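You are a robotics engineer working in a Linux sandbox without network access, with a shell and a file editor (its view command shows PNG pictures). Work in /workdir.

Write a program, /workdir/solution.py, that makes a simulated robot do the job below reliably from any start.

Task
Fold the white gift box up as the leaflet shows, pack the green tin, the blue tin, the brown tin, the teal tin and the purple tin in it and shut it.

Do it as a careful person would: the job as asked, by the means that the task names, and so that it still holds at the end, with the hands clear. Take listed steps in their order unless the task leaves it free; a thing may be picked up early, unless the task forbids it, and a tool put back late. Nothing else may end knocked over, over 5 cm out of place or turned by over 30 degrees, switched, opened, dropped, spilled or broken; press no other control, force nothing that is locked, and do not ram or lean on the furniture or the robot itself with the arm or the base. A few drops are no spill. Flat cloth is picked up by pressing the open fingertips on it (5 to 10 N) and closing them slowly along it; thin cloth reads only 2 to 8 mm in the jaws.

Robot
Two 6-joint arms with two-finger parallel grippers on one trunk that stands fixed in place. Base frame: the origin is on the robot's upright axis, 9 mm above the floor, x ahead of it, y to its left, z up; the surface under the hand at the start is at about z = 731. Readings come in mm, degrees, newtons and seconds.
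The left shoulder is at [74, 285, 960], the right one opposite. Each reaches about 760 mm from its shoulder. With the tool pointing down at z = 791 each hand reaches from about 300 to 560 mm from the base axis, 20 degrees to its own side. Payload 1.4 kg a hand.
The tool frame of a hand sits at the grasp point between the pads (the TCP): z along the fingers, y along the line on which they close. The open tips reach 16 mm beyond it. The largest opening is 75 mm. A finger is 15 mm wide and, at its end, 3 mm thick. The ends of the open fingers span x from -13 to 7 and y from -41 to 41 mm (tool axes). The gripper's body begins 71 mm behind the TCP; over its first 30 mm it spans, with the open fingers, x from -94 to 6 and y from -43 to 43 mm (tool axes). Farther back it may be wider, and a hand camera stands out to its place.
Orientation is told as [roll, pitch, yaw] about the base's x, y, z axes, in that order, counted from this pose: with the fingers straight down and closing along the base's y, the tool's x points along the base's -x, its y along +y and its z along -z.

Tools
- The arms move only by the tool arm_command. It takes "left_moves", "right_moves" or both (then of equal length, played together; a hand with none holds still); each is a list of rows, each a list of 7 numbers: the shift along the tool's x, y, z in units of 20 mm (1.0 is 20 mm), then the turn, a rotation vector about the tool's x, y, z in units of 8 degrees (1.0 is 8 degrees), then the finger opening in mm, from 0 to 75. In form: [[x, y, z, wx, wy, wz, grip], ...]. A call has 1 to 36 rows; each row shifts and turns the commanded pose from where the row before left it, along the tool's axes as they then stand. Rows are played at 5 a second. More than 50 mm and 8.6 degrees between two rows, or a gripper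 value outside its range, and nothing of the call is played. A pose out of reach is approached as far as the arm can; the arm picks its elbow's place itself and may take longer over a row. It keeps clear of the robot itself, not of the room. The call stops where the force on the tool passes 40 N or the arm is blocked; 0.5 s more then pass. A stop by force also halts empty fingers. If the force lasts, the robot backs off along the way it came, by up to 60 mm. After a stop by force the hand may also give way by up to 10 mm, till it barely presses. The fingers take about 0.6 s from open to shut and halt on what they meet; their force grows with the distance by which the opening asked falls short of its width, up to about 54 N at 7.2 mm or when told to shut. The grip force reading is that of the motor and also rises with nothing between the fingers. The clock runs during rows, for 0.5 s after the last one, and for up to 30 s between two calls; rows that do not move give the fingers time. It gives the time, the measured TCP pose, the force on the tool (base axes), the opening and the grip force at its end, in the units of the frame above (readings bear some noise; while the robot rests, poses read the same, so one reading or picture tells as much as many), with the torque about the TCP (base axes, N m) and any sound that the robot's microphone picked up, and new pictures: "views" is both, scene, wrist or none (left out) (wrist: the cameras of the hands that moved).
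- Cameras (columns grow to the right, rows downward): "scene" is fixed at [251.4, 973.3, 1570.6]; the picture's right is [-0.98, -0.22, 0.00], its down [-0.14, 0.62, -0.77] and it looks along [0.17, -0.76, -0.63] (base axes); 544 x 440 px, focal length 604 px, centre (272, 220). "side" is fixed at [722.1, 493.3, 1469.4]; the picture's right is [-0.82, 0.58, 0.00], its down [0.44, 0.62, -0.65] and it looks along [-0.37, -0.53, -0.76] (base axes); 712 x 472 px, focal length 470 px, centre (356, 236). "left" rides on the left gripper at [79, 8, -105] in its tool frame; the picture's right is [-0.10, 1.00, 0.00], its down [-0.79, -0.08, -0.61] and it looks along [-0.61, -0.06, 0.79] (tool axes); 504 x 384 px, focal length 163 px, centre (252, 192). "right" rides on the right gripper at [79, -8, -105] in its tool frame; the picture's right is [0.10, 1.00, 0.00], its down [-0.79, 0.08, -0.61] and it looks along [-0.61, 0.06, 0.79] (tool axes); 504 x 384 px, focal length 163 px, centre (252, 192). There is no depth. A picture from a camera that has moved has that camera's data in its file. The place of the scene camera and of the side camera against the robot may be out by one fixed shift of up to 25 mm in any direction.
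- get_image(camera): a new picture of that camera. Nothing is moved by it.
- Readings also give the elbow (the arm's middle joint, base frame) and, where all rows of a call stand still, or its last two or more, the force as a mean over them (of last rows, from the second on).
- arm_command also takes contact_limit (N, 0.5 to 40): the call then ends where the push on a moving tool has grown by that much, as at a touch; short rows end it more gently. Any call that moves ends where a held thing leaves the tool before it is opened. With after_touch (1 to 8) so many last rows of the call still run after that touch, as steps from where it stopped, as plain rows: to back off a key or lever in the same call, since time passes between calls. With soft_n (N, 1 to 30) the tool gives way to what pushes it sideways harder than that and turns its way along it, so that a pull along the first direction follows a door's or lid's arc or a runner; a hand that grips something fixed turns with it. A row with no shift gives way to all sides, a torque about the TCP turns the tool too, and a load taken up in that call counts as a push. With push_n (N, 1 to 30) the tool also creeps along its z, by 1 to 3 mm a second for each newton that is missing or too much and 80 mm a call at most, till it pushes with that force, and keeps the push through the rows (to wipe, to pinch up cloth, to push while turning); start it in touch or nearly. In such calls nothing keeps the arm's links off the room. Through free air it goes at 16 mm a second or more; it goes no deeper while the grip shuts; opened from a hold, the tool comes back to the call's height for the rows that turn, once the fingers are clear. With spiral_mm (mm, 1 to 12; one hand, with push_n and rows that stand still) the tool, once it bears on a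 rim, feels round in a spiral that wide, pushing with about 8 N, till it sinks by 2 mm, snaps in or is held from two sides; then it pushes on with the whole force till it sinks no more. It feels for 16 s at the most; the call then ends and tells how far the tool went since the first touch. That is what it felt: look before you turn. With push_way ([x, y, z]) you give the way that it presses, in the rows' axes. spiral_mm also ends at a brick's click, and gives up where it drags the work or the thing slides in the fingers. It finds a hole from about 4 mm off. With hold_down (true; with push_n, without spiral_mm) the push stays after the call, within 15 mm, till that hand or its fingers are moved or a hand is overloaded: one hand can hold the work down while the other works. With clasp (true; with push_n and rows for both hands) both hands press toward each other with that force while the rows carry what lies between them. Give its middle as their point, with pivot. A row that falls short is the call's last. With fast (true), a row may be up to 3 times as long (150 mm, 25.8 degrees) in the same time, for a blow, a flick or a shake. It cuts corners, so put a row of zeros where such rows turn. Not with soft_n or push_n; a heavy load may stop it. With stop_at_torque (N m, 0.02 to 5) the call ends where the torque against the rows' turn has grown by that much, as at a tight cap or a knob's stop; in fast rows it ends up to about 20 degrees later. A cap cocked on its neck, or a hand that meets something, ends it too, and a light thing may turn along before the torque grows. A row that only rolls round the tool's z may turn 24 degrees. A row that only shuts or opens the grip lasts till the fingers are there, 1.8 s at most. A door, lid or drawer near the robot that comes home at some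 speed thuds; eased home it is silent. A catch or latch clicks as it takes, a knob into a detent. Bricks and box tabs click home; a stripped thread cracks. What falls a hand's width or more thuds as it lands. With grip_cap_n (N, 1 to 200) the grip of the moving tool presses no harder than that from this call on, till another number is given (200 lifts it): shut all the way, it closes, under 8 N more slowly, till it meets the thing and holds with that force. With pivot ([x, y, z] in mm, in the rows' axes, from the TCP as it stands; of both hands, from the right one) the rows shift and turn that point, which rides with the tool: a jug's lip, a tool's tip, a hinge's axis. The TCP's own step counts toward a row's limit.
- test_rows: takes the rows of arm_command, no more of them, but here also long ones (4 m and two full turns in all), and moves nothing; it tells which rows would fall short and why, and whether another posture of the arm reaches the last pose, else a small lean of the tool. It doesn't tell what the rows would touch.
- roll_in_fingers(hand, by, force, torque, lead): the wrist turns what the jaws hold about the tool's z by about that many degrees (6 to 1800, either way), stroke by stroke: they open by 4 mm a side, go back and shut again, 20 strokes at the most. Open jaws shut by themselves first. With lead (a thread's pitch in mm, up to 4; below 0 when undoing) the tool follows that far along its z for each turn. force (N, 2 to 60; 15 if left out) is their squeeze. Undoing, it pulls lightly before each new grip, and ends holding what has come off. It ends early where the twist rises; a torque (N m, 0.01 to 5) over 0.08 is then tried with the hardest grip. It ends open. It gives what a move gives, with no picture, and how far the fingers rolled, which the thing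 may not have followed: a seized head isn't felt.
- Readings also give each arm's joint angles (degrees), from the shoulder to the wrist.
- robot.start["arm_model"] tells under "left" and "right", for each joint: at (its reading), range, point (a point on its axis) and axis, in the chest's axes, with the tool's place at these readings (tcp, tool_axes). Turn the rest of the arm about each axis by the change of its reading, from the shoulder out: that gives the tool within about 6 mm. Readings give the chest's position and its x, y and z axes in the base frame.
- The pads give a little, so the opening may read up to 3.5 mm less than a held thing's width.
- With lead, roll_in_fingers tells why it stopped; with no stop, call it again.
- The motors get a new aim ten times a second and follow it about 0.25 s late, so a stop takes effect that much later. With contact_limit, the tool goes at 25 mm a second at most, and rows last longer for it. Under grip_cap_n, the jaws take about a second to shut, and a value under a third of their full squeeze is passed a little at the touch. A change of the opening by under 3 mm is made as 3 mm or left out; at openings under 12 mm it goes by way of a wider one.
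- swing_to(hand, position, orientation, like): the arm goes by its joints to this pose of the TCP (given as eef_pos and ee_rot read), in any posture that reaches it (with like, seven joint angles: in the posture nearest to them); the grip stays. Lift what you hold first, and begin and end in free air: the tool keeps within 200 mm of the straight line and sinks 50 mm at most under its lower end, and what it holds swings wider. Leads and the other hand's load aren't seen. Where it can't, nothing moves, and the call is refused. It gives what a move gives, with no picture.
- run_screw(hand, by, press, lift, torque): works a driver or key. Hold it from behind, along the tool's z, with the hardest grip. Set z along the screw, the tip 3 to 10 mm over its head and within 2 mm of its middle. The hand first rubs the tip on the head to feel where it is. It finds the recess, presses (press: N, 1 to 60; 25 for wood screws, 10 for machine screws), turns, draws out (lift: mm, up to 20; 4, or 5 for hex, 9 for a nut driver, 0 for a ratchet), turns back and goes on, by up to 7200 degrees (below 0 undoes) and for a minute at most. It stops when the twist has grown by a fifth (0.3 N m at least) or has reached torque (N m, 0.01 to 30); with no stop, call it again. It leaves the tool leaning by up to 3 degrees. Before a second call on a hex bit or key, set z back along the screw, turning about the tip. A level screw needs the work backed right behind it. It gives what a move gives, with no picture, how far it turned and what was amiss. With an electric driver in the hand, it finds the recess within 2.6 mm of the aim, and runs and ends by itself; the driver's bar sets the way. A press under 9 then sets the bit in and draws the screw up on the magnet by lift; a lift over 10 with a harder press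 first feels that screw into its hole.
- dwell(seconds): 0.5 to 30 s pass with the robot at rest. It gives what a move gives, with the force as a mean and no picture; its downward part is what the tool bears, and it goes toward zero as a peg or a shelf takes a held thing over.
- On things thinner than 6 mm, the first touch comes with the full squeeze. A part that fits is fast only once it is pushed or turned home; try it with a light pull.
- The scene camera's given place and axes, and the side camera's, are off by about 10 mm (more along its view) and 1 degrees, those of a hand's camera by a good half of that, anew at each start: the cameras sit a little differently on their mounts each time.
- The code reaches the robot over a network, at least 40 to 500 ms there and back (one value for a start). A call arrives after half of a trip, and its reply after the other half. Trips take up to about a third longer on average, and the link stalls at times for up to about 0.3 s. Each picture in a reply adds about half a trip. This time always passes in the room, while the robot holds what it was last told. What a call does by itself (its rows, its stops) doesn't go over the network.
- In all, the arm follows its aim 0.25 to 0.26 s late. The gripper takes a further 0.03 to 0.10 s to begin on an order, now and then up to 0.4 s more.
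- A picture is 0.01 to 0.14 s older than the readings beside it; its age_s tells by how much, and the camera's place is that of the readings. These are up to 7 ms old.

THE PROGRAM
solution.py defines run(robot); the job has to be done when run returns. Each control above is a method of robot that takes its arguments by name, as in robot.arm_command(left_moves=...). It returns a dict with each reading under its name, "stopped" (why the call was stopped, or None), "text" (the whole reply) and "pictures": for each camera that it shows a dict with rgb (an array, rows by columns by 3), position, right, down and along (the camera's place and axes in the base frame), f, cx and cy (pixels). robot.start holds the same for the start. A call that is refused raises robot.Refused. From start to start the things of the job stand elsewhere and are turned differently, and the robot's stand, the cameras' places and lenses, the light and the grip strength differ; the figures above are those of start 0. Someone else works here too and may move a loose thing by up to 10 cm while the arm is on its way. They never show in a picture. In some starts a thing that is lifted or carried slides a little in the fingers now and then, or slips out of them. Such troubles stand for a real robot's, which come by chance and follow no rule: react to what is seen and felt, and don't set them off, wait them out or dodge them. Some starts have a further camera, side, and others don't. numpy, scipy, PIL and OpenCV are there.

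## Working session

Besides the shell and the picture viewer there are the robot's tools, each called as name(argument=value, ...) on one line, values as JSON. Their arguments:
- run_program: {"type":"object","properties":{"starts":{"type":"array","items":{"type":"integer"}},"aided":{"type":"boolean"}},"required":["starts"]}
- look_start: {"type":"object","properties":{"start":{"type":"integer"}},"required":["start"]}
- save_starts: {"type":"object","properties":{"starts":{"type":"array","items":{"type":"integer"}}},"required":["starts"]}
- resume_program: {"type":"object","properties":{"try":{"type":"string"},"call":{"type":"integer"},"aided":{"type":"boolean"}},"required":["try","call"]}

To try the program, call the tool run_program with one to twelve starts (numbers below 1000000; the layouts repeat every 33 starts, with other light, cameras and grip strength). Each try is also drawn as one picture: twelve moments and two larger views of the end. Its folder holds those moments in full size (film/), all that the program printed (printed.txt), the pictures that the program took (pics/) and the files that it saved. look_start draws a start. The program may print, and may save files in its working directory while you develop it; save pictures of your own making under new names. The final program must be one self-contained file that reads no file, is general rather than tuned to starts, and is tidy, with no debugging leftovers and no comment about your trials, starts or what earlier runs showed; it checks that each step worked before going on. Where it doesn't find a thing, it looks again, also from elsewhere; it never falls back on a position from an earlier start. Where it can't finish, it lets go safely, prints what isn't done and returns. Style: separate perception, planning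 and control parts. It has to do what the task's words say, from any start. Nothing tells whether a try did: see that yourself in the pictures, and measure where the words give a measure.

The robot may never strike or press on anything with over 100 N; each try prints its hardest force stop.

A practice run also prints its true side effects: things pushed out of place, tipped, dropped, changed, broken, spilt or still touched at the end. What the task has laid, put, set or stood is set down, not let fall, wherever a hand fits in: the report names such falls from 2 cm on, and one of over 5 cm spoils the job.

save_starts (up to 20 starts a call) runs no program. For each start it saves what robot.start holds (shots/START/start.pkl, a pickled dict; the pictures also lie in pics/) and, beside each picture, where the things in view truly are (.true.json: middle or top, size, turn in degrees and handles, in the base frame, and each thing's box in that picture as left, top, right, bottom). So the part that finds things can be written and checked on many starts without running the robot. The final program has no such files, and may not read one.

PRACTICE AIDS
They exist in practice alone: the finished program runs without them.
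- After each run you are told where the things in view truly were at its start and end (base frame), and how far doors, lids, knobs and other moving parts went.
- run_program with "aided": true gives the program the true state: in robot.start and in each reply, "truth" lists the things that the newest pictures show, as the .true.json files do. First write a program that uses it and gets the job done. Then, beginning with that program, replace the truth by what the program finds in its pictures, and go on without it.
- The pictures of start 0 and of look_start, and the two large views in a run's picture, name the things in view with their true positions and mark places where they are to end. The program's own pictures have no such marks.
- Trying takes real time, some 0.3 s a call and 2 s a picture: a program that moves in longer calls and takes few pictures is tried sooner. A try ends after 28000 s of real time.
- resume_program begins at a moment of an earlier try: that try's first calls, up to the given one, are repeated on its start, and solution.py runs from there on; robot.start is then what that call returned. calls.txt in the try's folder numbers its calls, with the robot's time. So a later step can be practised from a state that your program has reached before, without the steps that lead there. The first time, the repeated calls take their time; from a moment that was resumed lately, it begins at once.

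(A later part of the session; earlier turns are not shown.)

View /workdir/v/all_scene.png

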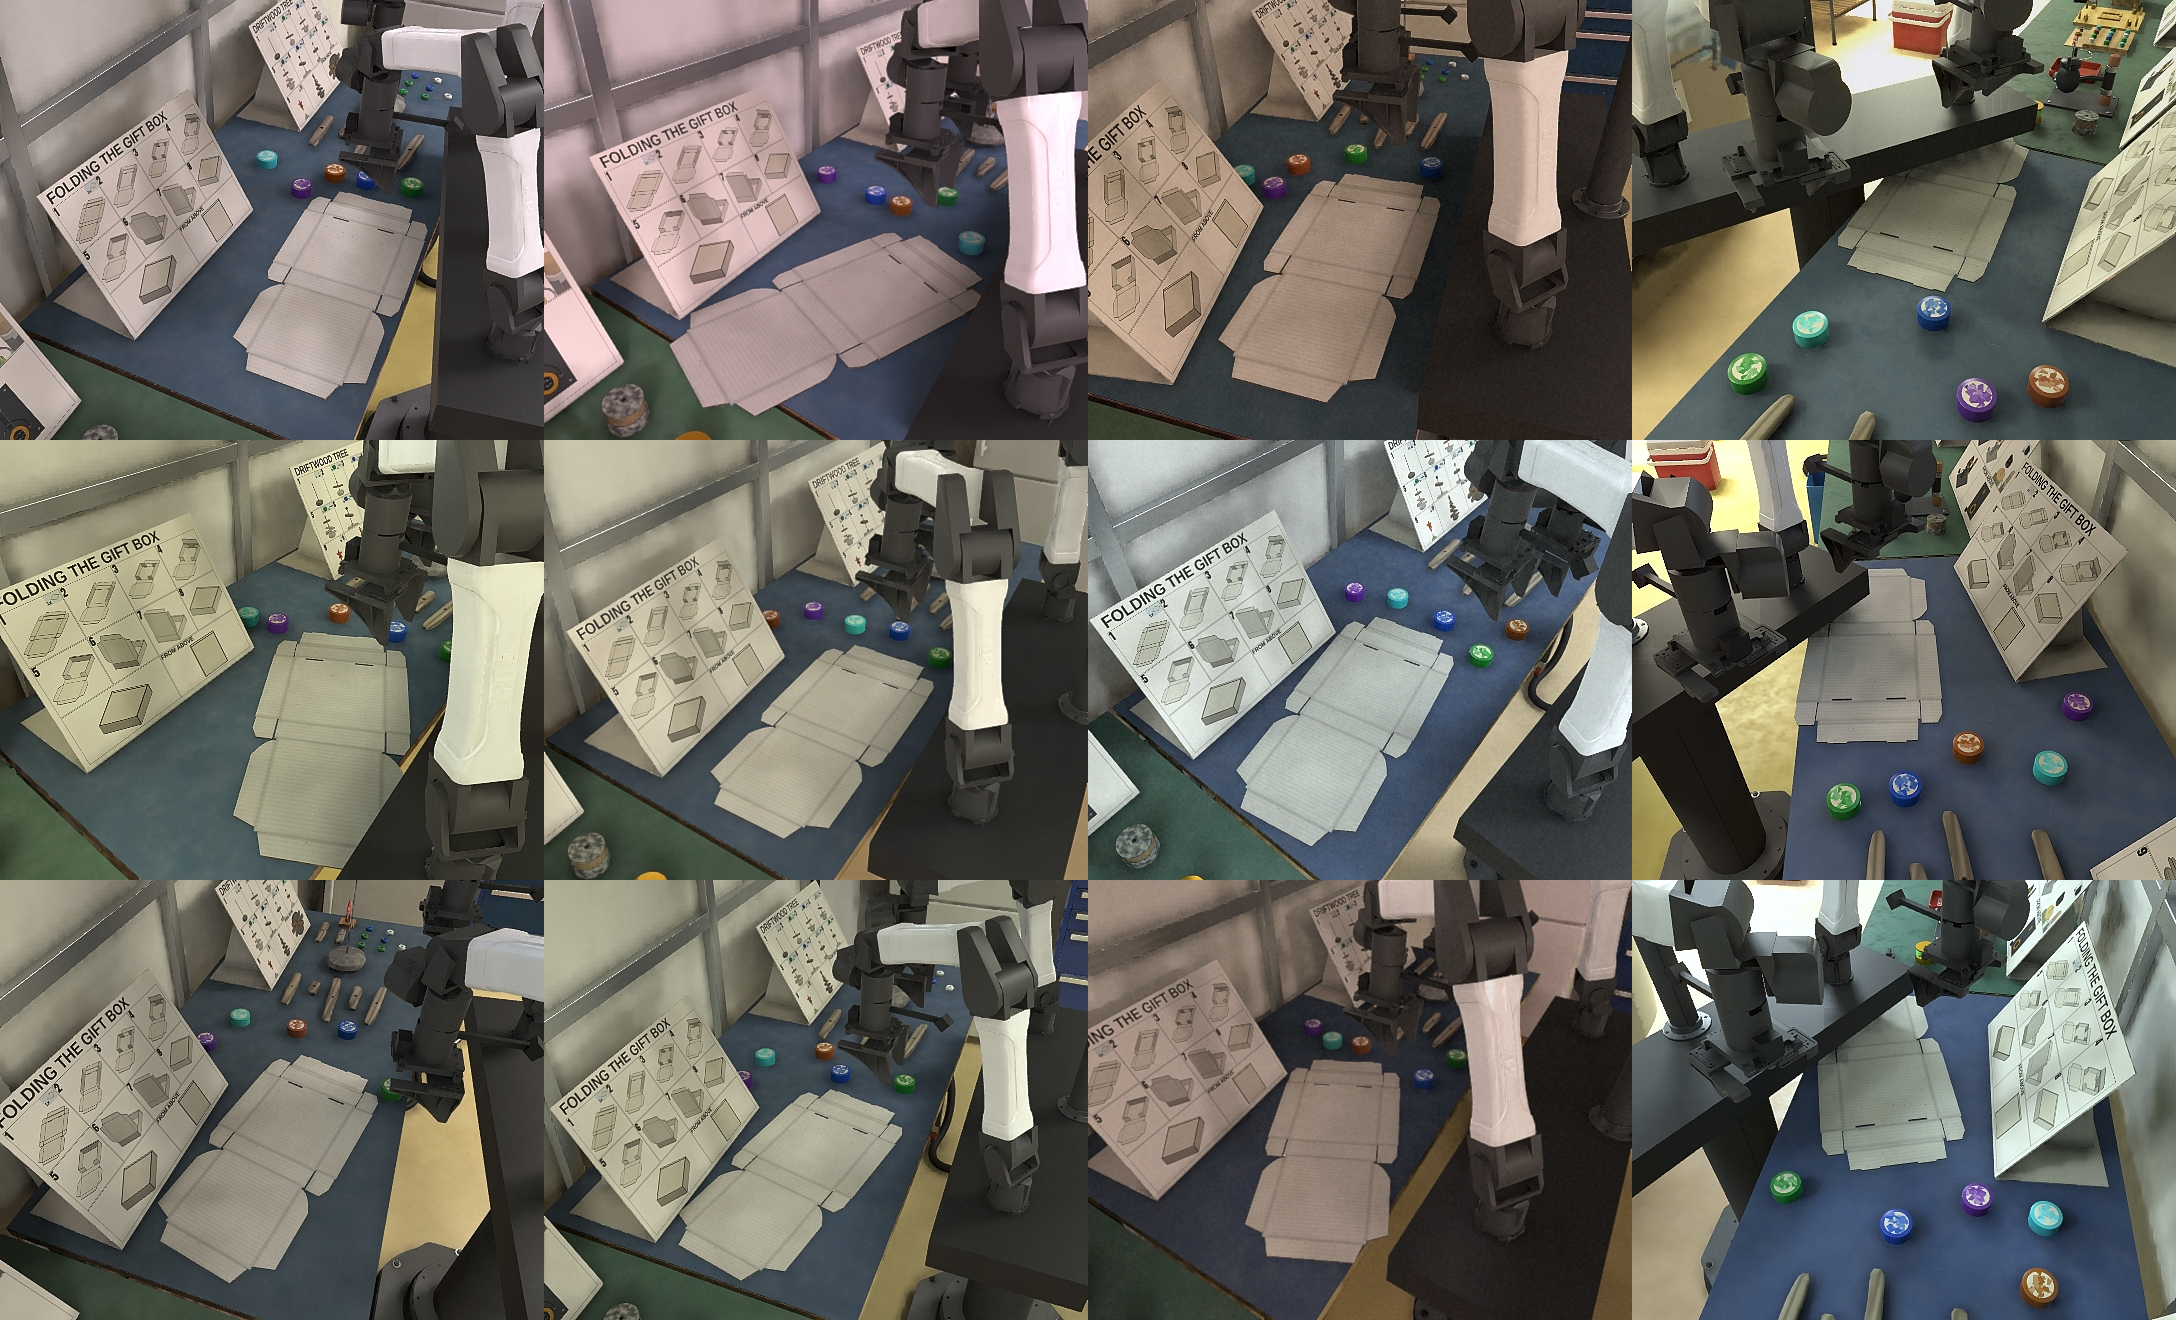

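View /workdir/v/all_side.png

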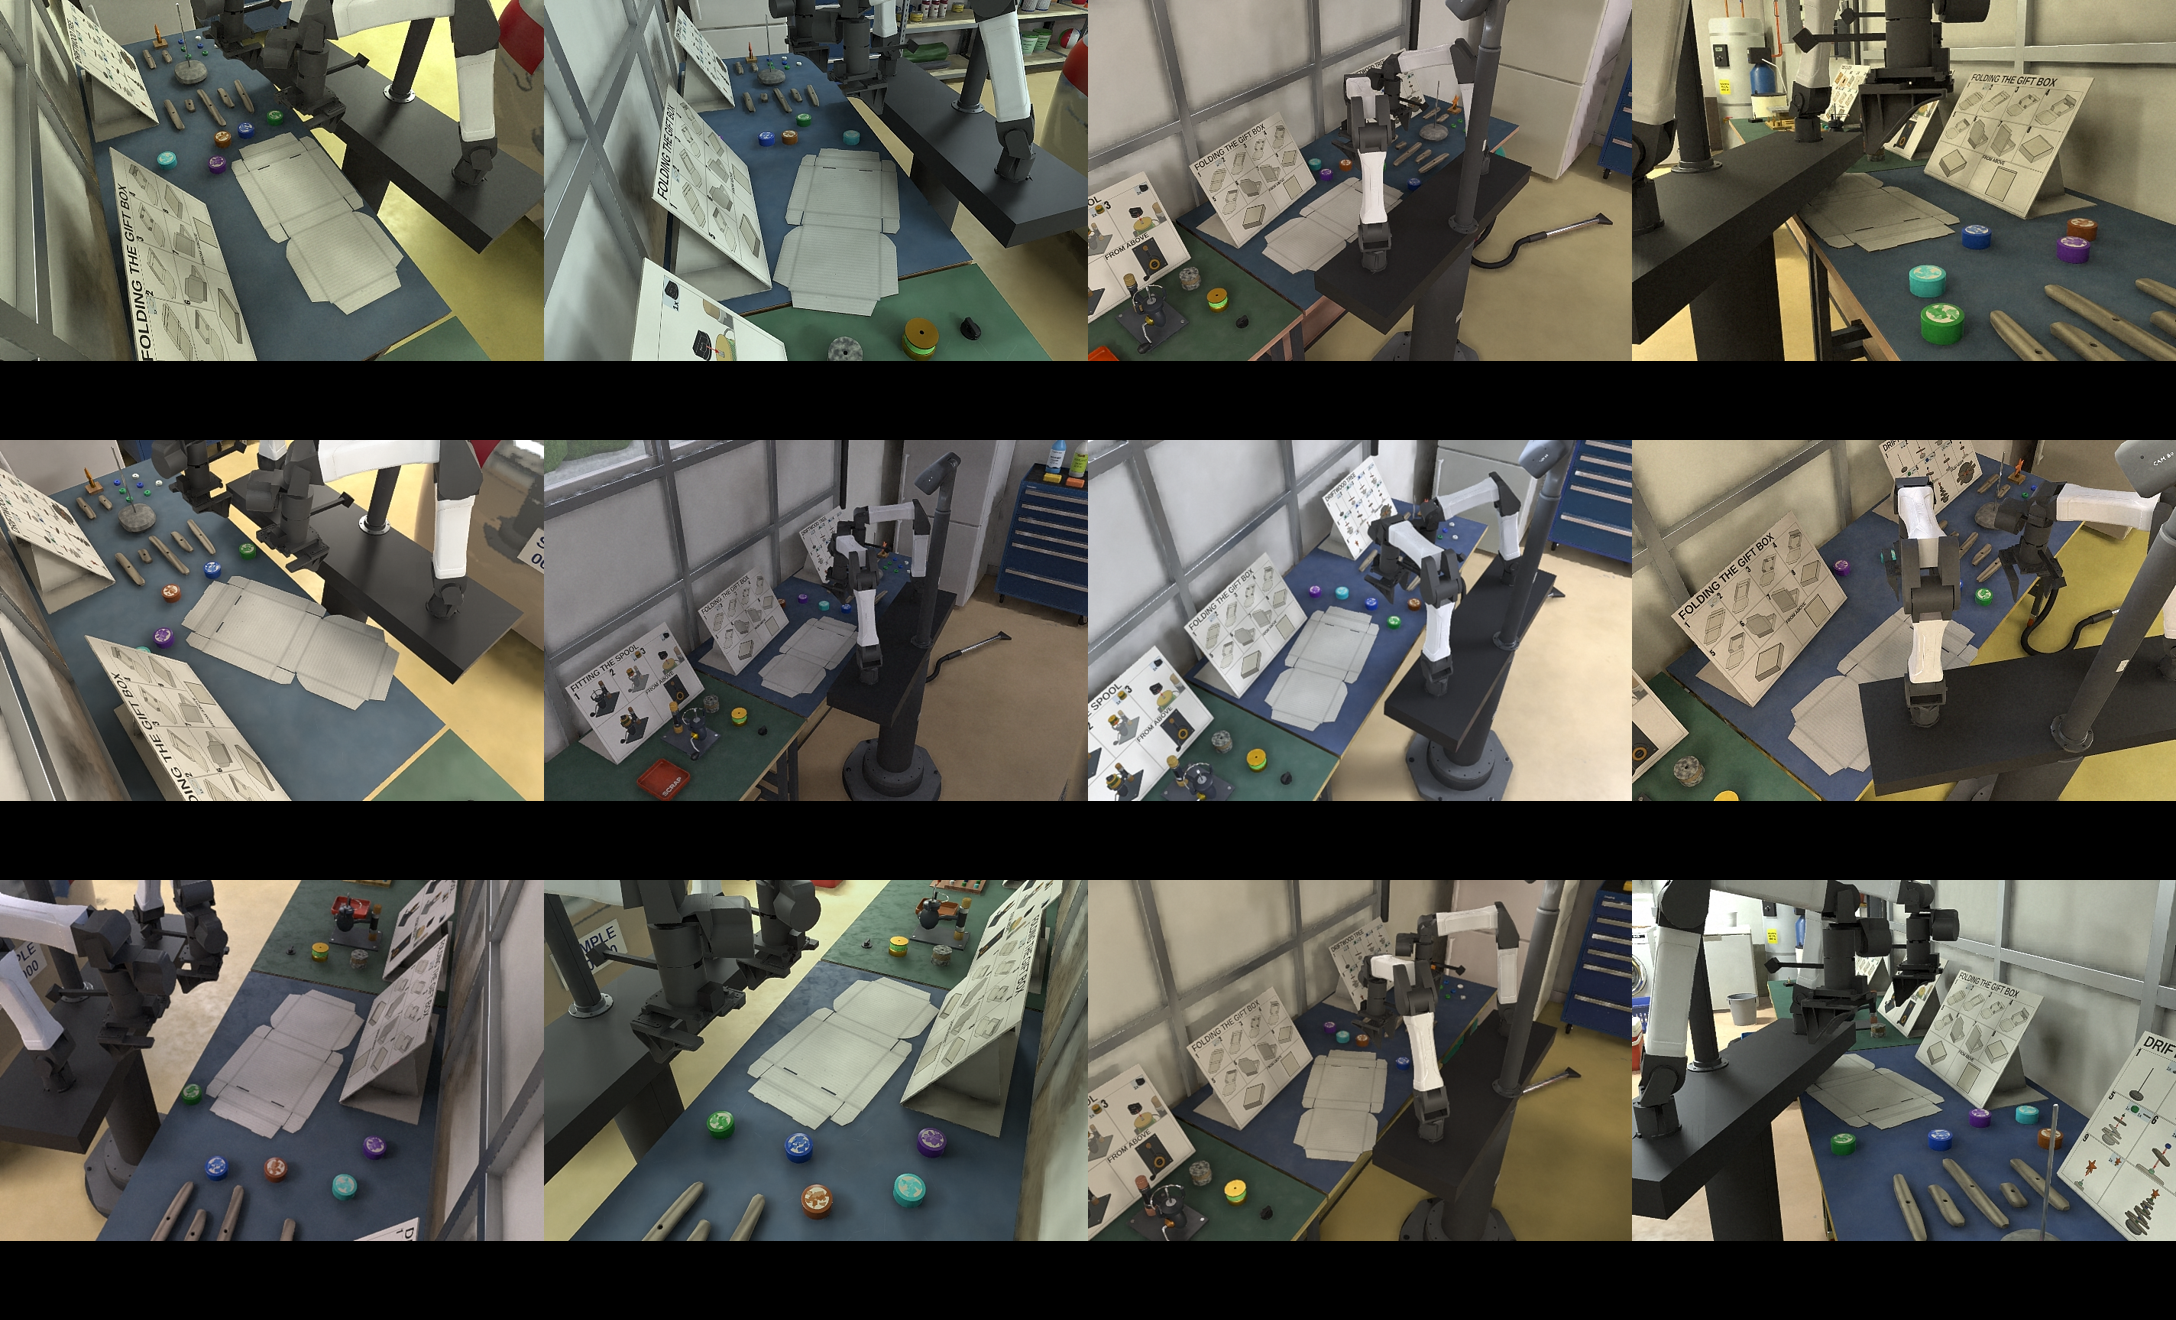

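save_starts(starts=[12,13,14,15,16,17,18,19,20,21,22,23,24,25,26,27,28,29,30,31])

```text
shots/12: start.pkl, pics/000_scene.true.json, pics/000_right.true.json, pics/000_left.true.json, pics/000_side.true.json
shots/13: start.pkl, pics/000_scene.true.json, pics/000_right.true.json, pics/000_left.true.json, pics/000_side.true.json
shots/14: start.pkl, pics/000_scene.true.json, pics/000_right.true.json, pics/000_left.true.json, pics/000_side.true.json
shots/15: start.pkl, pics/000_scene.true.json, pics/000_right.true.json, pics/000_left.true.json, pics/000_side.true.json
shots/16: start.pkl, pics/000_scene.true.json, pics/000_right.true.json, pics/000_left.true.json, pics/000_side.true.json
shots/17: start.pkl, pics/000_scene.true.json, pics/000_right.true.json, pics/000_left.true.json, pics/000_side.true.json
shots/18: start.pkl, pics/000_scene.true.json, pics/000_right.true.json, pics/000_left.true.json, pics/000_side.true.json
shots/19: start.pkl, pics/000_scene.true.json, pics/000_right.true.json, pics/000_left.true.json, pics/000_side.true.json
shots/20: start.pkl, pics/000_scene.true.json, pics/000_right.true.json, pics/000_left.true.json, pics/000_side.true.json
shots/21: start.pkl, pics/000_scene.true.json, pics/000_right.true.json, pics/000_left.true.json, pics/000_side.true.json
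shots/22: start.pkl, pics/000_scene.true.json, pics/000_right.true.json, pics/000_left.true.json, pics/000_side.true.json
shots/23: start.pkl, pics/000_scene.true.json, pics/000_right.true.json, pics/000_left.true.json, pics/000_side.true.json
shots/24: start.pkl, pics/000_scene.true.json, pics/000_right.true.json, pics/000_left.true.json, pics/000_side.true.json
shots/25: start.pkl, pics/000_scene.true.json, pics/000_right.true.json, pics/000_left.true.json, pics/000_side.true.json
shots/26: start.pkl, pics/000_scene.true.json, pics/000_right.true.json, pics/000_left.true.json, pics/000_side.true.json
shots/27: start.pkl, pics/000_scene.true.json, pics/000_right.true.json, pics/000_left.true.json, pics/000_side.true.json
shots/28: start.pkl, pics/000_scene.true.json, pics/000_right.true.json, pics/000_left.true.json, pics/000_side.true.json
shots/29: start.pkl, pics/000_scene.true.json, pics/000_right.true.json, pics/000_left.true.json, pics/000_side.true.json
shots/30: start.pkl, pics/000_scene.true.json, pics/000_right.true.json, pics/000_left.true.json, pics/000_side.true.json
shots/31: start.pkl, pics/000_scene.true.json, pics/000_right.true.json, pics/000_left.true.json, pics/000_side.true.json
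```

```bash
cd /workdir; cat > /tmp/c.py <<'E'
import cv2,numpy as np,glob
# stack leaflet
ref=cv2.imread('shots/4/pics/000_scene.png')
cv2.imwrite('v/l4.png',cv2.resize(ref[60:345,0:270],None,fx=5,fy=5,interpolation=cv2.INTER_CUBIC))
ref=cv2.imread('shots/6/pics/000_scene.png')
src=np.float32([[2,166],[184,72],[248,189],[104,318]])
W,H=1400,1000
dst=np.float32([[0,0],[W,0],[W,H],[0,H]])
M=cv2.getPerspectiveTransform(src,dst)
R=cv2.warpPerspective(ref,M,(W,H),flags=cv2.INTER_CUBIC)
sift=cv2.SIFT_create()
def up(i): return cv2.resize(i,None,fx=2,fy=2,interpolation=cv2.INTER_CUBIC)
S=np.array([[2,0,.5],[0,2,.5],[0,0,1]])
mask=cv2.warpPerspective(np.full((H,W),255,np.uint8),S@np.linalg.inv(M),(1088,880))
k0,d0=sift.detectAndCompute(up(ref),mask)
acc=[];Rg=cv2.cvtColor(R,cv2.COLOR_BGR2GRAY).astype(np.float32)
for f in sorted(glob.glob('shots/*/pics/000_scene.png')):
    im=cv2.imread(f);k,d=sift.detectAndCompute(up(im),None)
    m=[a for a,b in cv2.BFMatcher().knnMatch(d0,d,k=2) if a.distance<.75*b.distance]
    if len(m)<40: continue
    Hh,inl=cv2.findHomography(np.float32([k[a.trainIdx].pt for a in m]),np.float32([k0[a.queryIdx].pt for a in m]),cv2.RANSAC,2)
    if inl.sum()<40: continue
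    T=M@np.linalg.inv(S)@Hh@S
    w=cv2.warpPerspective(im,T,(W,H),flags=cv2.INTER_LANCZOS4).astype(np.float32)
    w=w/np.median(w[300:900,300:1200],axis=(0,1))*200
    w[w.sum(2)<5]=np.nan
    acc.append(w.astype(np.float16))
print(len(acc))
A=np.nanmean(np.array(acc,dtype=np.float32),0)
A=A+1.5*(A-cv2.GaussianBlur(A,(0,0),4))
cv2.imwrite('v/leaf.png',np.clip(A,0,255).astype(np.uint8))
E
python3 /tmp/c.py
cat > /tmp/a.py <<'E'
import json,glob,pickle,numpy as np
for s in range(32):
    th={}
    for f in glob.glob(f'shots/{s}/pics/*.true.json'):
        for t in json.load(open(f))['things']:
            t=dict(t); t.pop('box',None)
            th[(t['name'],tuple(t.get('centre',t.get('top'))))]=t
    b=[t for k,t in th.items() if k[0]=='white gift box'][0]
    d=pickle.load(open(f'shots/{s}/start.pkl','rb'))
    print(s,b['centre'],b['yaw'],b['size'],[tuple(map(int,k[1][:2])) for k in sorted(th) if k[0]=='tin'],list(d['pictures']), np.round(d['pictures']['scene']['position']))
names=set()
for f in glob.glob(f'shots/*/pics/*.true.json'):
    for t in json.load(open(f))['things']: names.add(t['name'])
print(names)
E
python3 /tmp/a.py
```

```text
23
0 [331.0, 12.0, 733.0] -9.0 [183.0, 193.0, 3.0] [(223, -230), (330, -234), (407, -241), (471, -162), (578, -256)] ['scene', 'right', 'left', 'side'] [ 251.  973. 1571.]
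1 [359.0, 98.0, 733.0] -25.0 [183.0, 193.0, 3.0] [(253, -122), (361, -276), (434, -183), (504, -196), (656, -226)] ['scene', 'right', 'left', 'side'] [  74.  749. 1328.]
2 [355.0, 39.0, 744.0] -1.0 [183.0, 193.0, 3.0] [(262, -205), (436, -219), (545, -143), (559, -45), (643, -70)] ['scene', 'right', 'left', 'side'] [ 105.  780. 1385.]
3 [254.0, 113.0, 747.0] 38.0 [183.0, 193.0, 3.0] [(412, -196), (441, -297), (475, -26), (626, -59), (657, 33)] ['scene', 'right', 'left', 'side'] [ 937. -336. 1365.]
4 [376.0, 1.0, 750.0] 25.0 [183.0, 193.0, 3.0] [(236, -230), (363, -233), (501, -232), (592, -115), (664, -98)] ['scene', 'right', 'left', 'side'] [  56.  652. 1356.]
5 [378.0, 47.0, 739.0] -2.0 [183.0, 193.0, 3.0] [(264, -175), (385, -234), (490, -208), (610, -216), (685, -129)] ['scene', 'right', 'left', 'side'] [ -20.  917. 1540.]
6 [488.0, 249.0, 745.0] 15.0 [183.0, 193.0, 3.0] [(343, -88), (358, 40), (484, 0), (615, 11), (710, 64)] ['scene', 'right', 'left', 'side'] [  30.  775. 1535.]
7 [283.0, 291.0, 750.0] 39.0 [183.0, 193.0, 3.0] [(454, 31), (514, 105), (548, 229), (654, 425), (673, 274)] ['scene', 'right', 'left', 'side'] [ 763. -212. 1408.]
8 [515.0, -77.0, 735.0] -19.0 [183.0, 193.0, 3.0] [(321, -196), (435, -387), (563, -368), (713, -382), (772, -270)] ['scene', 'right', 'left', 'side'] [ 459.  542. 1458.]
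9 [447.0, 173.0, 747.0] -11.0 [183.0, 193.0, 3.0] [(331, -97), (488, -83), (561, -165), (692, -84), (702, 26)] ['scene', 'right', 'left', 'side'] [ 111. 1081. 1594.]
10 [461.0, 123.0, 735.0] 27.0 [183.0, 193.0, 3.0] [(315, -189), (347, -70), (550, -112), (627, -91), (710, -118)] ['scene', 'right', 'left', 'side'] [  31.  700. 1381.]
11 [278.0, 198.0, 735.0] 47.0 [183.0, 193.0, 3.0] [(305, -89), (494, -30), (566, 89), (669, 128), (715, 22)] ['scene', 'right', 'left', 'side'] [ 769. -334. 1442.]
12 [357.0, 147.0, 738.0] -24.0 [183.0, 193.0, 3.0] [(239, -73), (447, -189), (507, -73), (594, -212), (602, -115)] ['scene', 'right', 'left', 'side'] [ 136. 1143. 1551.]
13 [396.0, 85.0, 740.0] 10.0 [183.0, 193.0, 3.0] [(368, -167), (479, -140), (497, -228), (593, -221), (617, -100)] ['scene', 'right', 'left', 'side'] [ 119.  748. 1329.]
14 [323.0, 41.0, 736.0] 13.0 [183.0, 193.0, 3.0] [(298, -249), (445, -188), (472, -290), (549, -232), (611, -139)] ['scene', 'right', 'left', 'side'] [ 203.  727. 1365.]
15 [464.0, 189.0, 748.0] 3.0 [183.0, 193.0, 3.0] [(369, -190), (488, -169), (514, -67), (660, -47), (726, -231)] ['scene', 'right', 'left', 'side'] [  55.  688. 1488.]
16 [502.0, -14.0, 733.0] 19.0 [183.0, 193.0, 3.0] [(344, -284), (357, -185), (595, -255), (758, -302), (759, -172)] ['scene', 'right', 'left', 'side'] [ 380.  492. 1579.]
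17 [397.0, 7.0, 749.0] 1.0 [183.0, 193.0, 3.0] [(219, -108), (282, -220), (533, -191), (543, -335), (643, -173)] ['scene', 'right', 'left', 'side'] [ 211.  959. 1580.]
18 [395.0, 252.0, 744.0] 4.0 [183.0, 193.0, 3.0] [(391, 9), (486, -40), (583, 112), (629, 29), (697, 105)] ['scene', 'right', 'left', 'side'] [ 855.   28. 1602.]
19 [509.0, -41.0, 735.0] 22.0 [183.0, 193.0, 3.0] [(351, -211), (459, -263), (477, -361), (617, -304), (708, -220)] ['scene', 'right', 'left', 'side'] [ 322.  571. 1442.]
20 [362.0, 14.0, 748.0] 16.0 [183.0, 193.0, 3.0] [(213, -246), (291, -235), (401, -287), (499, -232), (599, -340)] ['scene', 'right', 'left', 'side'] [ 654. 1007. 1560.]
21 [487.0, -22.0, 741.0] -10.0 [183.0, 193.0, 3.0] [(285, -341), (329, -237), (434, -314), (584, -299), (688, -346)] ['scene', 'right', 'left', 'side'] [  92.  901. 1562.]
22 [322.0, 139.0, 738.0] 1.0 [183.0, 193.0, 3.0] [(240, -118), (351, -114), (485, -83), (555, 6), (601, -118)] ['scene', 'right', 'left', 'side'] [ 226.  862. 1322.]
23 [328.0, 74.0, 743.0] -9.0 [183.0, 193.0, 3.0] [(213, -191), (335, -203), (414, -175), (486, -252), (506, -147)] ['scene', 'right', 'left', 'side'] [ 686.  422. 1584.]
24 [386.0, 190.0, 737.0] -6.0 [183.0, 193.0, 3.0] [(285, -100), (389, -99), (528, -27), (540, -121), (654, -36)] ['scene', 'right', 'left', 'side'] [  13. 1054. 1630.]
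25 [487.0, 22.0, 749.0] -2.0 [183.0, 193.0, 3.0] [(285, -89), (337, -190), (594, -215), (686, -282), (739, -100)] ['scene', 'right', 'left', 'side'] [  92.  695. 1422.]
26 [373.0, 61.0, 744.0] 10.0 [183.0, 193.0, 3.0] [(234, -116), (285, -208), (514, -149), (622, -65), (666, -208)] ['scene', 'right', 'left', 'side'] [ 314.  797. 1342.]
27 [392.0, 181.0, 749.0] 9.0 [183.0, 193.0, 3.0] [(378, -111), (478, -60), (598, 41), (672, -25), (723, 113)] ['scene', 'right', 'left', 'side'] [  22.  645. 1573.]
28 [487.0, 117.0, 737.0] -6.0 [183.0, 193.0, 3.0] [(332, -198), (359, -109), (483, -131), (641, -176), (730, -72)] ['scene', 'right', 'left', 'side'] [  54.  802. 1340.]
29 [452.0, 29.0, 740.0] 8.0 [183.0, 193.0, 3.0] [(315, -244), (433, -254), (532, -213), (617, -150), (749, -161)] ['scene', 'right', 'left', 'side'] [ 601.  532. 1582.]
30 [332.0, 172.0, 747.0] 26.0 [183.0, 193.0, 3.0] [(326, -238), (424, -148), (572, -30), (678, 99), (700, 0)] ['scene', 'right', 'left', 'side'] [ 838. -336. 1497.]
31 [416.0, 241.0, 747.0] 38.0 [183.0, 193.0, 3.0] [(328, -68), (335, 24), (428, -57), (664, 49), (675, 181)] ['scene', 'right', 'left', 'side'] [ -37.  706. 1518.]
{'white gift box inner wall', 'white gift box wall top', 'driftwood stick', 'white gift box back wall', 'white gift box left back ear', 'white gift box right front ear', 'white gift box inside', 'white gift box left front ear', 'white gift box front wall', 'white gift box right back ear', 'white gift box left side', 'white gift box', 'tin', 'white gift box lid', 'white gift box left lid wing', 'white gift box right side', 'leaflet'}
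```

View /workdir/v/leaf.png

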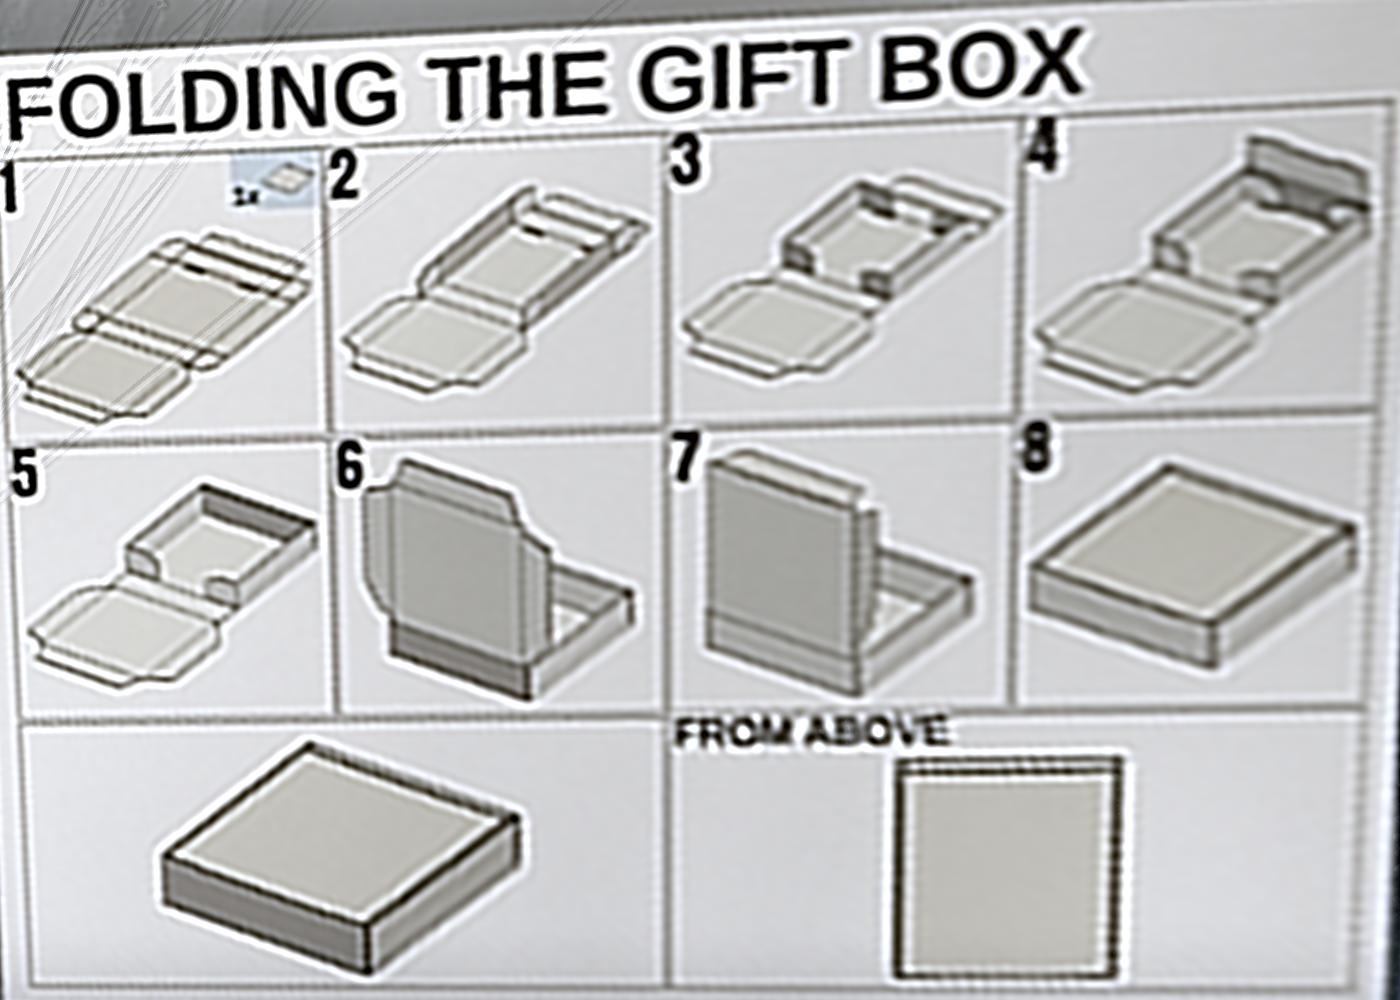

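```bash
cd /workdir; cat > /tmp/d.py <<'E'
import json,glob,pickle,numpy as np,cv2,collections
acc=collections.defaultdict(list)
ims=[]
def Rz(a): a=np.radians(a); return np.array([[np.cos(a),-np.sin(a),0],[np.sin(a),np.cos(a),0],[0,0,1]])
for s in range(32):
    th={}
    for f in glob.glob(f'shots/{s}/pics/*.true.json'):
        for t in json.load(open(f))['things']:
            th[t['name']]=t
    b=th['white gift box']; c=np.array(b['centre']);R=Rz(b['yaw'])
    for n,t in th.items():
        if 'pivot' in t:
            acc[n].append(np.r_[R.T@(np.array(t['centre'])-c),R.T@(np.array(t['pivot'])-c),R.T@np.array(t['axis']),R.T@(np.array(t['handles'][0])-c) if 'handles' in t else [0,0,0]])
        if n=='leaflet': print(s,t)
    d=pickle.load(open(f'shots/{s}/start.pkl','rb'))
    for cam in ('scene','side'):
        p=d['pictures'][cam]
        xs,ys=np.meshgrid(np.arange(-170,170,.5),np.arange(400,-210,-.5))
        P=np.stack([xs,ys,np.full_like(xs,1.5)],-1)@R.T+c-np.array(p['position'])
        z=P@np.array(p['along']);u=p['cx']+p['f']*(P@np.array(p['right']))/z;v=p['cy']+p['f']*(P@np.array(p['down']))/z
        ims.append((np.mean(z)/p['f'],s,cam,cv2.remap(np.array(p['rgb']),u.astype('f'),v.astype('f'),cv2.INTER_CUBIC)))
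np.set_printoptions(suppress=True,linewidth=200)
for n in sorted(acc): print(n,len(acc[n]),np.round(np.mean(acc[n],0),1), np.round(np.std(acc[n],0)[:2],1))
ref=[i for i in ims if i[1]==1 and i[2]=='side'][0][3]
def g(i): 
    x=i.min(2).astype('f'); x=x/np.median(x[700:900,250:450]); return x
r=np.clip(g(ref),0.4,.8)
out=[]
for res,s,cam,im in ims:
    try:
        W=np.eye(3,dtype='f')
        a=np.clip(g(im),.4,.8)
        for sg in (8,2):
            cc,W=cv2.findTransformECC(cv2.GaussianBlur(r[::4,::4],(0,0),sg),cv2.GaussianBlur(a[::4,::4],(0,0),sg),W,cv2.MOTION_HOMOGRAPHY,(3,60,1e-5),None,1)
        if cc>.985:
            S=np.diag([4,4,1.]);W=S@W@np.linalg.inv(S)
            out.append((W,cv2.warpPerspective(g(im),W,r.shape[::-1],flags=cv2.WARP_INVERSE_MAP|cv2.INTER_CUBIC)))
    except Exception as e: pass
print(len(out))
Wm=np.mean([o[0] for o in out],0)
A=np.median([o[1] for o in out],0)
A=cv2.warpPerspective(A,Wm,r.shape[::-1])
np.save('v/blank.npy',A)
A=A+1.5*(A-cv2.GaussianBlur(A,(0,0),4))
I=cv2.cvtColor(np.clip(A*200,0,255).astype(np.uint8),cv2.COLOR_GRAY2BGR)
for x in range(-150,151,50): cv2.line(I,((x+170)*2,0),((x+170)*2,15),(0,0,255));cv2.putText(I,str(x),((x+170)*2,28),0,.4,(0,0,255))
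for y in range(-200,400,20): cv2.line(I,(0,(400-y)*2),(15,(400-y)*2),(0,0,255));cv2.putText(I,str(y),(16,(400-y)*2+4),0,.4,(0,0,255))
cv2.imwrite('v/blank.png',I)
E
python3 /tmp/d.py
```

```text
11 {'name': 'leaflet', 'centre': [527.0, 378.0, 866.0], 'size': [420.0, 193.0, 265.0], 'yaw': -56.0, 'tilt': 0, 'foot_top_z': [733.0, 999.0], 'box': [227, 85, 504, 308]}
white gift box back wall 24 [  0.2 118.4   0.    0.3  96.8   0.    1.   -0.    0.    0.    0.    0. ] [0.8 0.4]
white gift box front wall 29 [  -0.1 -118.2    0.     0.   -96.5    0.    -1.     0.     0.     0.     0.     0. ] [0.7 0.4]
white gift box inner wall 27 [  -0.1 -167.5    0.    -0.1 -146.3    0.    -1.     0.     0.    -0.1 -180.6    0. ] [0.8 0.4]
white gift box left back ear 26 [-112.7  117.9    0.  -113.6   93.4    0.     1.    -0.     0.  -103.9  136.     0. ] [0.9 0.9]
white gift box left front ear 32 [-113.1 -120.1    0.  -113.7  -93.     0.    -1.     0.     0.  -104.2 -140.9    0. ] [0.7 0.8]
white gift box left lid wing 11 [-104.1  234.     0.   -87.7  231.1    0.    -0.     1.     0.  -114.5  243.5    0. ] [1.6 0.7]
white gift box left side 31 [-113.1    0.3    0.   -91.4    0.3    0.     0.     1.     0.     0.     0.     0. ] [0.4 0.8]
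white gift box lid 2 [  0.9 230.9   0.    0.7 139.1   0.    1.   -0.    0.    0.    0.    0. ] [1.4 0.1]
white gift box right back ear 5 [113.  117.4   0.  113.8  93.5   0.    1.   -0.    0.  108.7 136.    0. ] [0.8 0.7]
white gift box right front ear 9 [ 112.8 -120.5    0.   113.7  -93.3    0.    -1.     0.     0.   108.6 -141.1    0. ] [0.6 0.5]
white gift box right side 14 [113.3   0.    0.   91.7  -0.    0.   -0.   -1.    0.    0.    0.    0. ] [0.4 0.7]
white gift box wall top 28 [  -0.  -143.     0.    -0.1 -139.5    0.    -1.     0.     0.     0.     0.     0. ] [0.8 0.3]
1
```

View /workdir/v/blank.png

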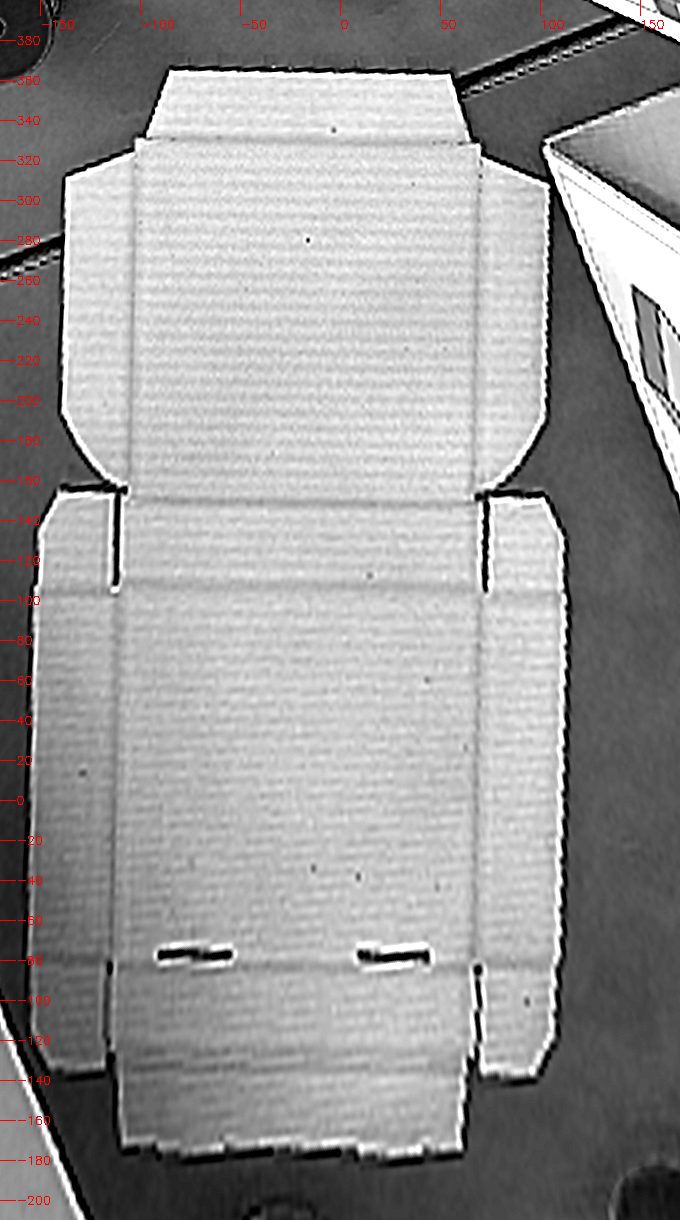

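```bash
cd /workdir; pip list 2>/dev/null | head -30; cat > solution.py <<'E'
import numpy as np, time
from scipy.spatial.transform import Rotation as Rot
R0=np.diag([-1.,1,-1])
def pose(r,h): return np.array(r[h+'_eef_pos']),Rot.from_euler('xyz',r[h+'_ee_rot'],degrees=True).as_matrix()@R0
def rows(p,R,p1,R1,g,step=20,ang=6):
    rv=Rot.from_matrix(R.T@R1).as_rotvec()
    n=int(max(1,np.ceil(np.linalg.norm(p1-p)/step),np.ceil(np.degrees(np.linalg.norm(rv))/ang)))
    out=[]
    for i in range(n):
        Ri=R@Rot.from_rotvec(rv*i/n).as_matrix()
        out.append([*map(float,Ri.T@(p1-p)/n/20),*map(float,np.degrees(rv)/n/8),g])
    return out
def run(robot):
    r=robot.start
    print(dir(robot)); print(r.keys())
    def show(t,h='left'): print(t,r['time_s'],r[h+'_eef_pos'],r[h+'_ee_rot'],r[h+'_contact_force'],r[h+'_finger_gap'],r['stopped'],round(time.time()-t0,1))
    t0=time.time()
    show('start')
    Z=[[0,0,0,0,0,0,75]]
    for i in range(2):
        r=robot.arm_command(left_moves=Z); show('zero')
    print(r['text']); print(r.keys())
    for i in range(3):
        r=robot.arm_command(left_moves=[[0,0,1,0,0,0,75]]*2); show('down40')
    for i in range(3):
        r=robot.arm_command(left_moves=Z); show('zero')
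    for i in range(6):
        r=robot.arm_command(left_moves=[[-.1,0,0,0,0,0,75]]); show('x+2')
    for i in range(6):
        r=robot.arm_command(left_moves=[[.1,0,0,0,0,0,75]]); show('x-2')
    for i in range(6):
        r=robot.arm_command(left_moves=[[0,0,-.1,0,0,0,75]]); show('z+2')
    for i in range(6):
        r=robot.arm_command(left_moves=[[0,0,.1,0,0,0,75]]); show('z-2')
    r=robot.arm_command(left_moves=[[0,0,.25,0,0,0,75]]*22,contact_limit=6,views='both'); show('touch'); print(r['text'])
    for i in range(8):
        r=robot.arm_command(left_moves=[[0,0,.1,0,0,0,75]]); show('z-2')
    for i in range(2):
        r=robot.arm_command(left_moves=Z); show('zero')
    r=robot.arm_command(left_moves=[[0,0,-1,0,0,0,75]]*5); show('up100')
    t=robot.test_rows(left_moves=[[-10,0,0,0,0,0,75]]*3); print(t)
    # look at the left hand with the right camera
    p,R=pose(r,'right')
    R1=Rot.from_euler('xyz',[0,0,90],degrees=True).as_matrix()@R0
    r=robot.arm_command(right_moves=rows(p,R,np.array([300,-130,880.]),R1,75),views='both'); show('right','right')
    p,R=pose(r,'right')
    R1=Rot.from_euler('xyz',[0,0,0],degrees=True).as_matrix()@R0
    R1=Rot.from_euler('x',60,degrees=True).as_matrix()@R1
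    r=robot.arm_command(right_moves=rows(p,R,np.array([300,-90,890.]),R1,75),views='both'); show('right','right')
    r=robot.arm_command(left_moves=[[0,0,0,0,0,0,0]],views='both'); show('shut')
    r=robot.arm_command(left_moves=[[0,0,0,0,0,1,0]]*11,views='both'); show('turn')
    print(r['truth'])
    g=robot.get_image(camera='left'); print(g.keys(), g['text'], g['pictures']['left'].keys())
E
```

```text
(no output)
```

run_program(starts=[0], aided=true)

```text
start 0: the program ran to its end; ended at 49 s after 50 calls; force stops 0; side effects: none; picture: runs/003_start0/film.png
truly, at the start (base frame, mm): white gift box middle [331.0, 12.0, 733.0], turned -9.0 degrees; tin middle [223.0, -230.0, 744.0], turned 140.0 degrees; white gift box inside top [331.0, 14.0, 734.0], turned -9.0 degrees; tin middle [330.0, -234.0, 744.0], turned 79.0 degrees; tin middle [407.0, -241.0, 744.0], turned -115.0 degrees; tin middle [578.0, -256.0, 744.0], turned -116.0 degrees; tin middle [471.0, -162.0, 744.0], turned -157.0 degrees; white gift box left side middle [219.0, 31.0, 733.0], turned to 0.0 degrees (shut 90.0, open 0.0); white gift box left back ear middle [239.0, 147.0, 733.0], turned to 0.0 degrees (shut 90.0, open 0.0); white gift box back wall middle [350.0, 129.0, 733.0], turned to -0.0 degrees (shut 90.0, open 0.0); white gift box left front ear middle [200.0, -88.0, 733.0], turned to 0.0 degrees (shut 90.0, open 0.0); white gift box front wall middle [312.0, -104.0, 733.0], turned to -0.0 degrees (shut 90.0, open 0.0); white gift box inner wall middle [304.0, -153.0, 733.0], turned to 0.0 degrees (shut 90.0, open 0.0); white gift box wall top middle [308.0, -129.0, 733.0], turned to 0.0 degrees (shut 90.0, open 0.0); driftwood stick middle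 [239.0, -388.0, 740.0], turned -104.0 degrees; white gift box right side middle [443.0, -6.0, 733.0], turned to 0.0 degrees (shut 90.0, open 0.0)
truly, at the end (base frame, mm): white gift box middle [331.0, 12.0, 733.0], turned -9.0 degrees; tin middle [223.0, -230.0, 744.0], turned 140.0 degrees; white gift box inside top [331.0, 14.0, 734.0], turned -9.0 degrees; tin middle [330.0, -234.0, 744.0], turned 79.0 degrees; tin middle [407.0, -241.0, 744.0], turned -115.0 degrees; tin middle [578.0, -256.0, 744.0], turned -116.0 degrees; tin middle [471.0, -162.0, 744.0], turned -157.0 degrees; white gift box left side middle [219.0, 31.0, 733.0], turned to 0.0 degrees (shut 90.0, open 0.0); white gift box wall top middle [308.0, -129.0, 733.0], turned to -0.0 degrees (shut 90.0, open 0.0); white gift box front wall middle [312.0, -104.0, 733.0], turned to 0.0 degrees (shut 90.0, open 0.0); white gift box left back ear middle [239.0, 147.0, 733.0], turned to 0.0 degrees (shut 90.0, open 0.0); white gift box inner wall middle [304.0, -153.0, 733.0], turned to -0.0 degrees (shut 90.0, open 0.0); white gift box back wall middle [350.0, 129.0, 733.0], turned to -0.0 degrees (shut 90.0, open 0.0); white gift box left front ear middle [200.0, -88.0, 733.0], turned to 0.0 degrees (shut 90.0, open 0.0); white gift box right side middle [443.0, -6.0, 733.0], turned to -0.0 degrees (shut 90.0, open 0.0); white gift box right front ear middle [423.0, -125.0, 733.0], turned to 0.0 degrees (shut 90.0, open 0.0)
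truly, parts that move: white gift box left side turns from 90 (shut) to 0 (open) degrees: 0 at the start, 0 to 0 on the way, 0 at the end; white gift box left back ear turns from 90 (shut) to 0 (open) degrees: 0 at the start, 0 to 0 on the way, 0 at the end; white gift box back wall turns from 90 (shut) to 0 (open) degrees: -0 at the start, -0 to -0 on the way, -0 at the end; white gift box left front ear turns from 90 (shut) to 0 (open) degrees: 0 at the start, 0 to 0 on the way, 0 at the end; white gift box front wall turns from 90 (shut) to 0 (open) degrees: -0 at the start, -0 to -0 on the way, 0 at the end; white gift box inner wall turns from 90 (shut) to 0 (open) degrees: 0 at the start, 0 to 0 on the way, -0 at the end; white gift box wall top turns from 90 (shut) to 0 (open) degrees: 0 at the start, 0 to 0 on the way, -0 at the end; white gift box right side turns from 90 (shut) to 0 (open) degrees: 0 at the start, 0 to 0 on the way, -0 at the end
 744.0], 'size': [50.0, 50.0, 26.0], 'yaw': 79.0, 'tilt': 0, 'foot_top_z': [731.0, 757.0]}, {'name': 'tin', 'centre': [407.0, -241.0, 744.0], 'size': [50.0, 50.0, 26.0], 'yaw': -115.0, 'tilt': 0, 'foot_top_z': [731.0, 757.0]}, {'name': 'tin', 'centre': [578.0, -256.0, 744.0], 'size': [50.0, 50.0, 26.0], 'yaw': -116.0, 'tilt': 0, 'foot_top_z': [731.0, 757.0]}, {'name': 'tin', 'centre': [471.0, -162.0, 744.0], 'size': [50.0, 50.0, 26.0], 'yaw': -157.0, 'tilt': 0, 'foot_top_z': [731.0, 757.0]}, {'name': 'white gift box left side', 'centre': [219.0, 31.0, 733.0], 'moves': 'turns', 'axis': [0.16, 0.99, 0.0], 'pivot': [241.0, 27.0, 733.0], 'now': 0.0, 'shut_open': [90.0, 0.0]}, {'name': 'white gift box wall top', 'centre': [308.0, -129.0, 733.0], 'moves': 'turns', 'axis': [-0.99, 0.16, 0.0], 'pivot': [308.0, -125.0, 733.0],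 'now': -0.0, 'shut_open': [90.0, 0.0]}, {'name': 'white gift box front wall', 'centre': [312.0, -104.0, 733.0], 'moves': 'turns', 'axis': [-0.99, 0.16, 0.0], 'pivot': [315.0, -83.0, 733.0], 'now': 0.0, 'shut_open': [90.0, 0.0]}, {'name': 'white gift box left back ear', 'centre': [239.0, 147.0, 733.0], 'handles': [[250.0, 163.0, 733.0]], 'moves': 'turns', 'axis': [0.99, -0.16, 0.0], 'pivot': [234.0, 123.0, 733.0], 'now': 0.0, 'shut_open': [90.0, 0.0]}, {'name': 'white gift box inner wall', 'centre': [304.0, -153.0, 733.0], 'handles': [[302.0, -166.0, 733.0]], 'moves': 'turns', 'axis': [-0.99, 0.16, 0.0], 'pivot': [307.0, -132.0, 733.0], 'now': -0.0, 'shut_open': [90.0, 0.0]}, {'name': 'white gift box back wall', 'centre': [350.0, 129.0, 733.0], 'moves': 'turns', 'axis': [0.99, -0.16, 0.0], 'pivot': [347.0, 108.0, 733.0], 'now': -0.0, 'shut_open': [90.0, 0.0]}, {'name': 'white gift box left front ear', 'centre': [200.0, -88.0, 733.0], 'handles': [[205.0, -110.0, 733.0]], 'moves': 'turns', 'axis': [-0.99, 0.16, 0.0], 'pivot': [204.0, -61.0, 733.0], 'now': 0.0, 'shut_open': [90.0, 0.0]}, {'name': 'white gift box right side', 'centre': [443.0, -6.0, 733.0], 'moves': 'turns', 'axis': [-0.16, -0.99, 0.0], 'pivot': [421.0, -2.0, 733.0], 'now': -0.0, 'shut_open': [90.0, 0.0]}, {'name': 'white gift box right front ear', 'centre': [423.0, -125.0, 733.0], 'handles': [[415.0, -145.0, 733.0]], 'moves': 'turns', 'axis': [-0.99, 0.16, 0.0], 'pivot': [428.0, -98.0, 733.0], 'now': 0.0, 'shut_open': [90.0, 0.0]}]
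dict_keys(['stopped', 'text', 'taken', 'truth', 'pictures']) taken dict_keys(['position', 'right', 'down', 'along', 'f', 'cx', 'cy', 'age_s', 'rgb'])
```

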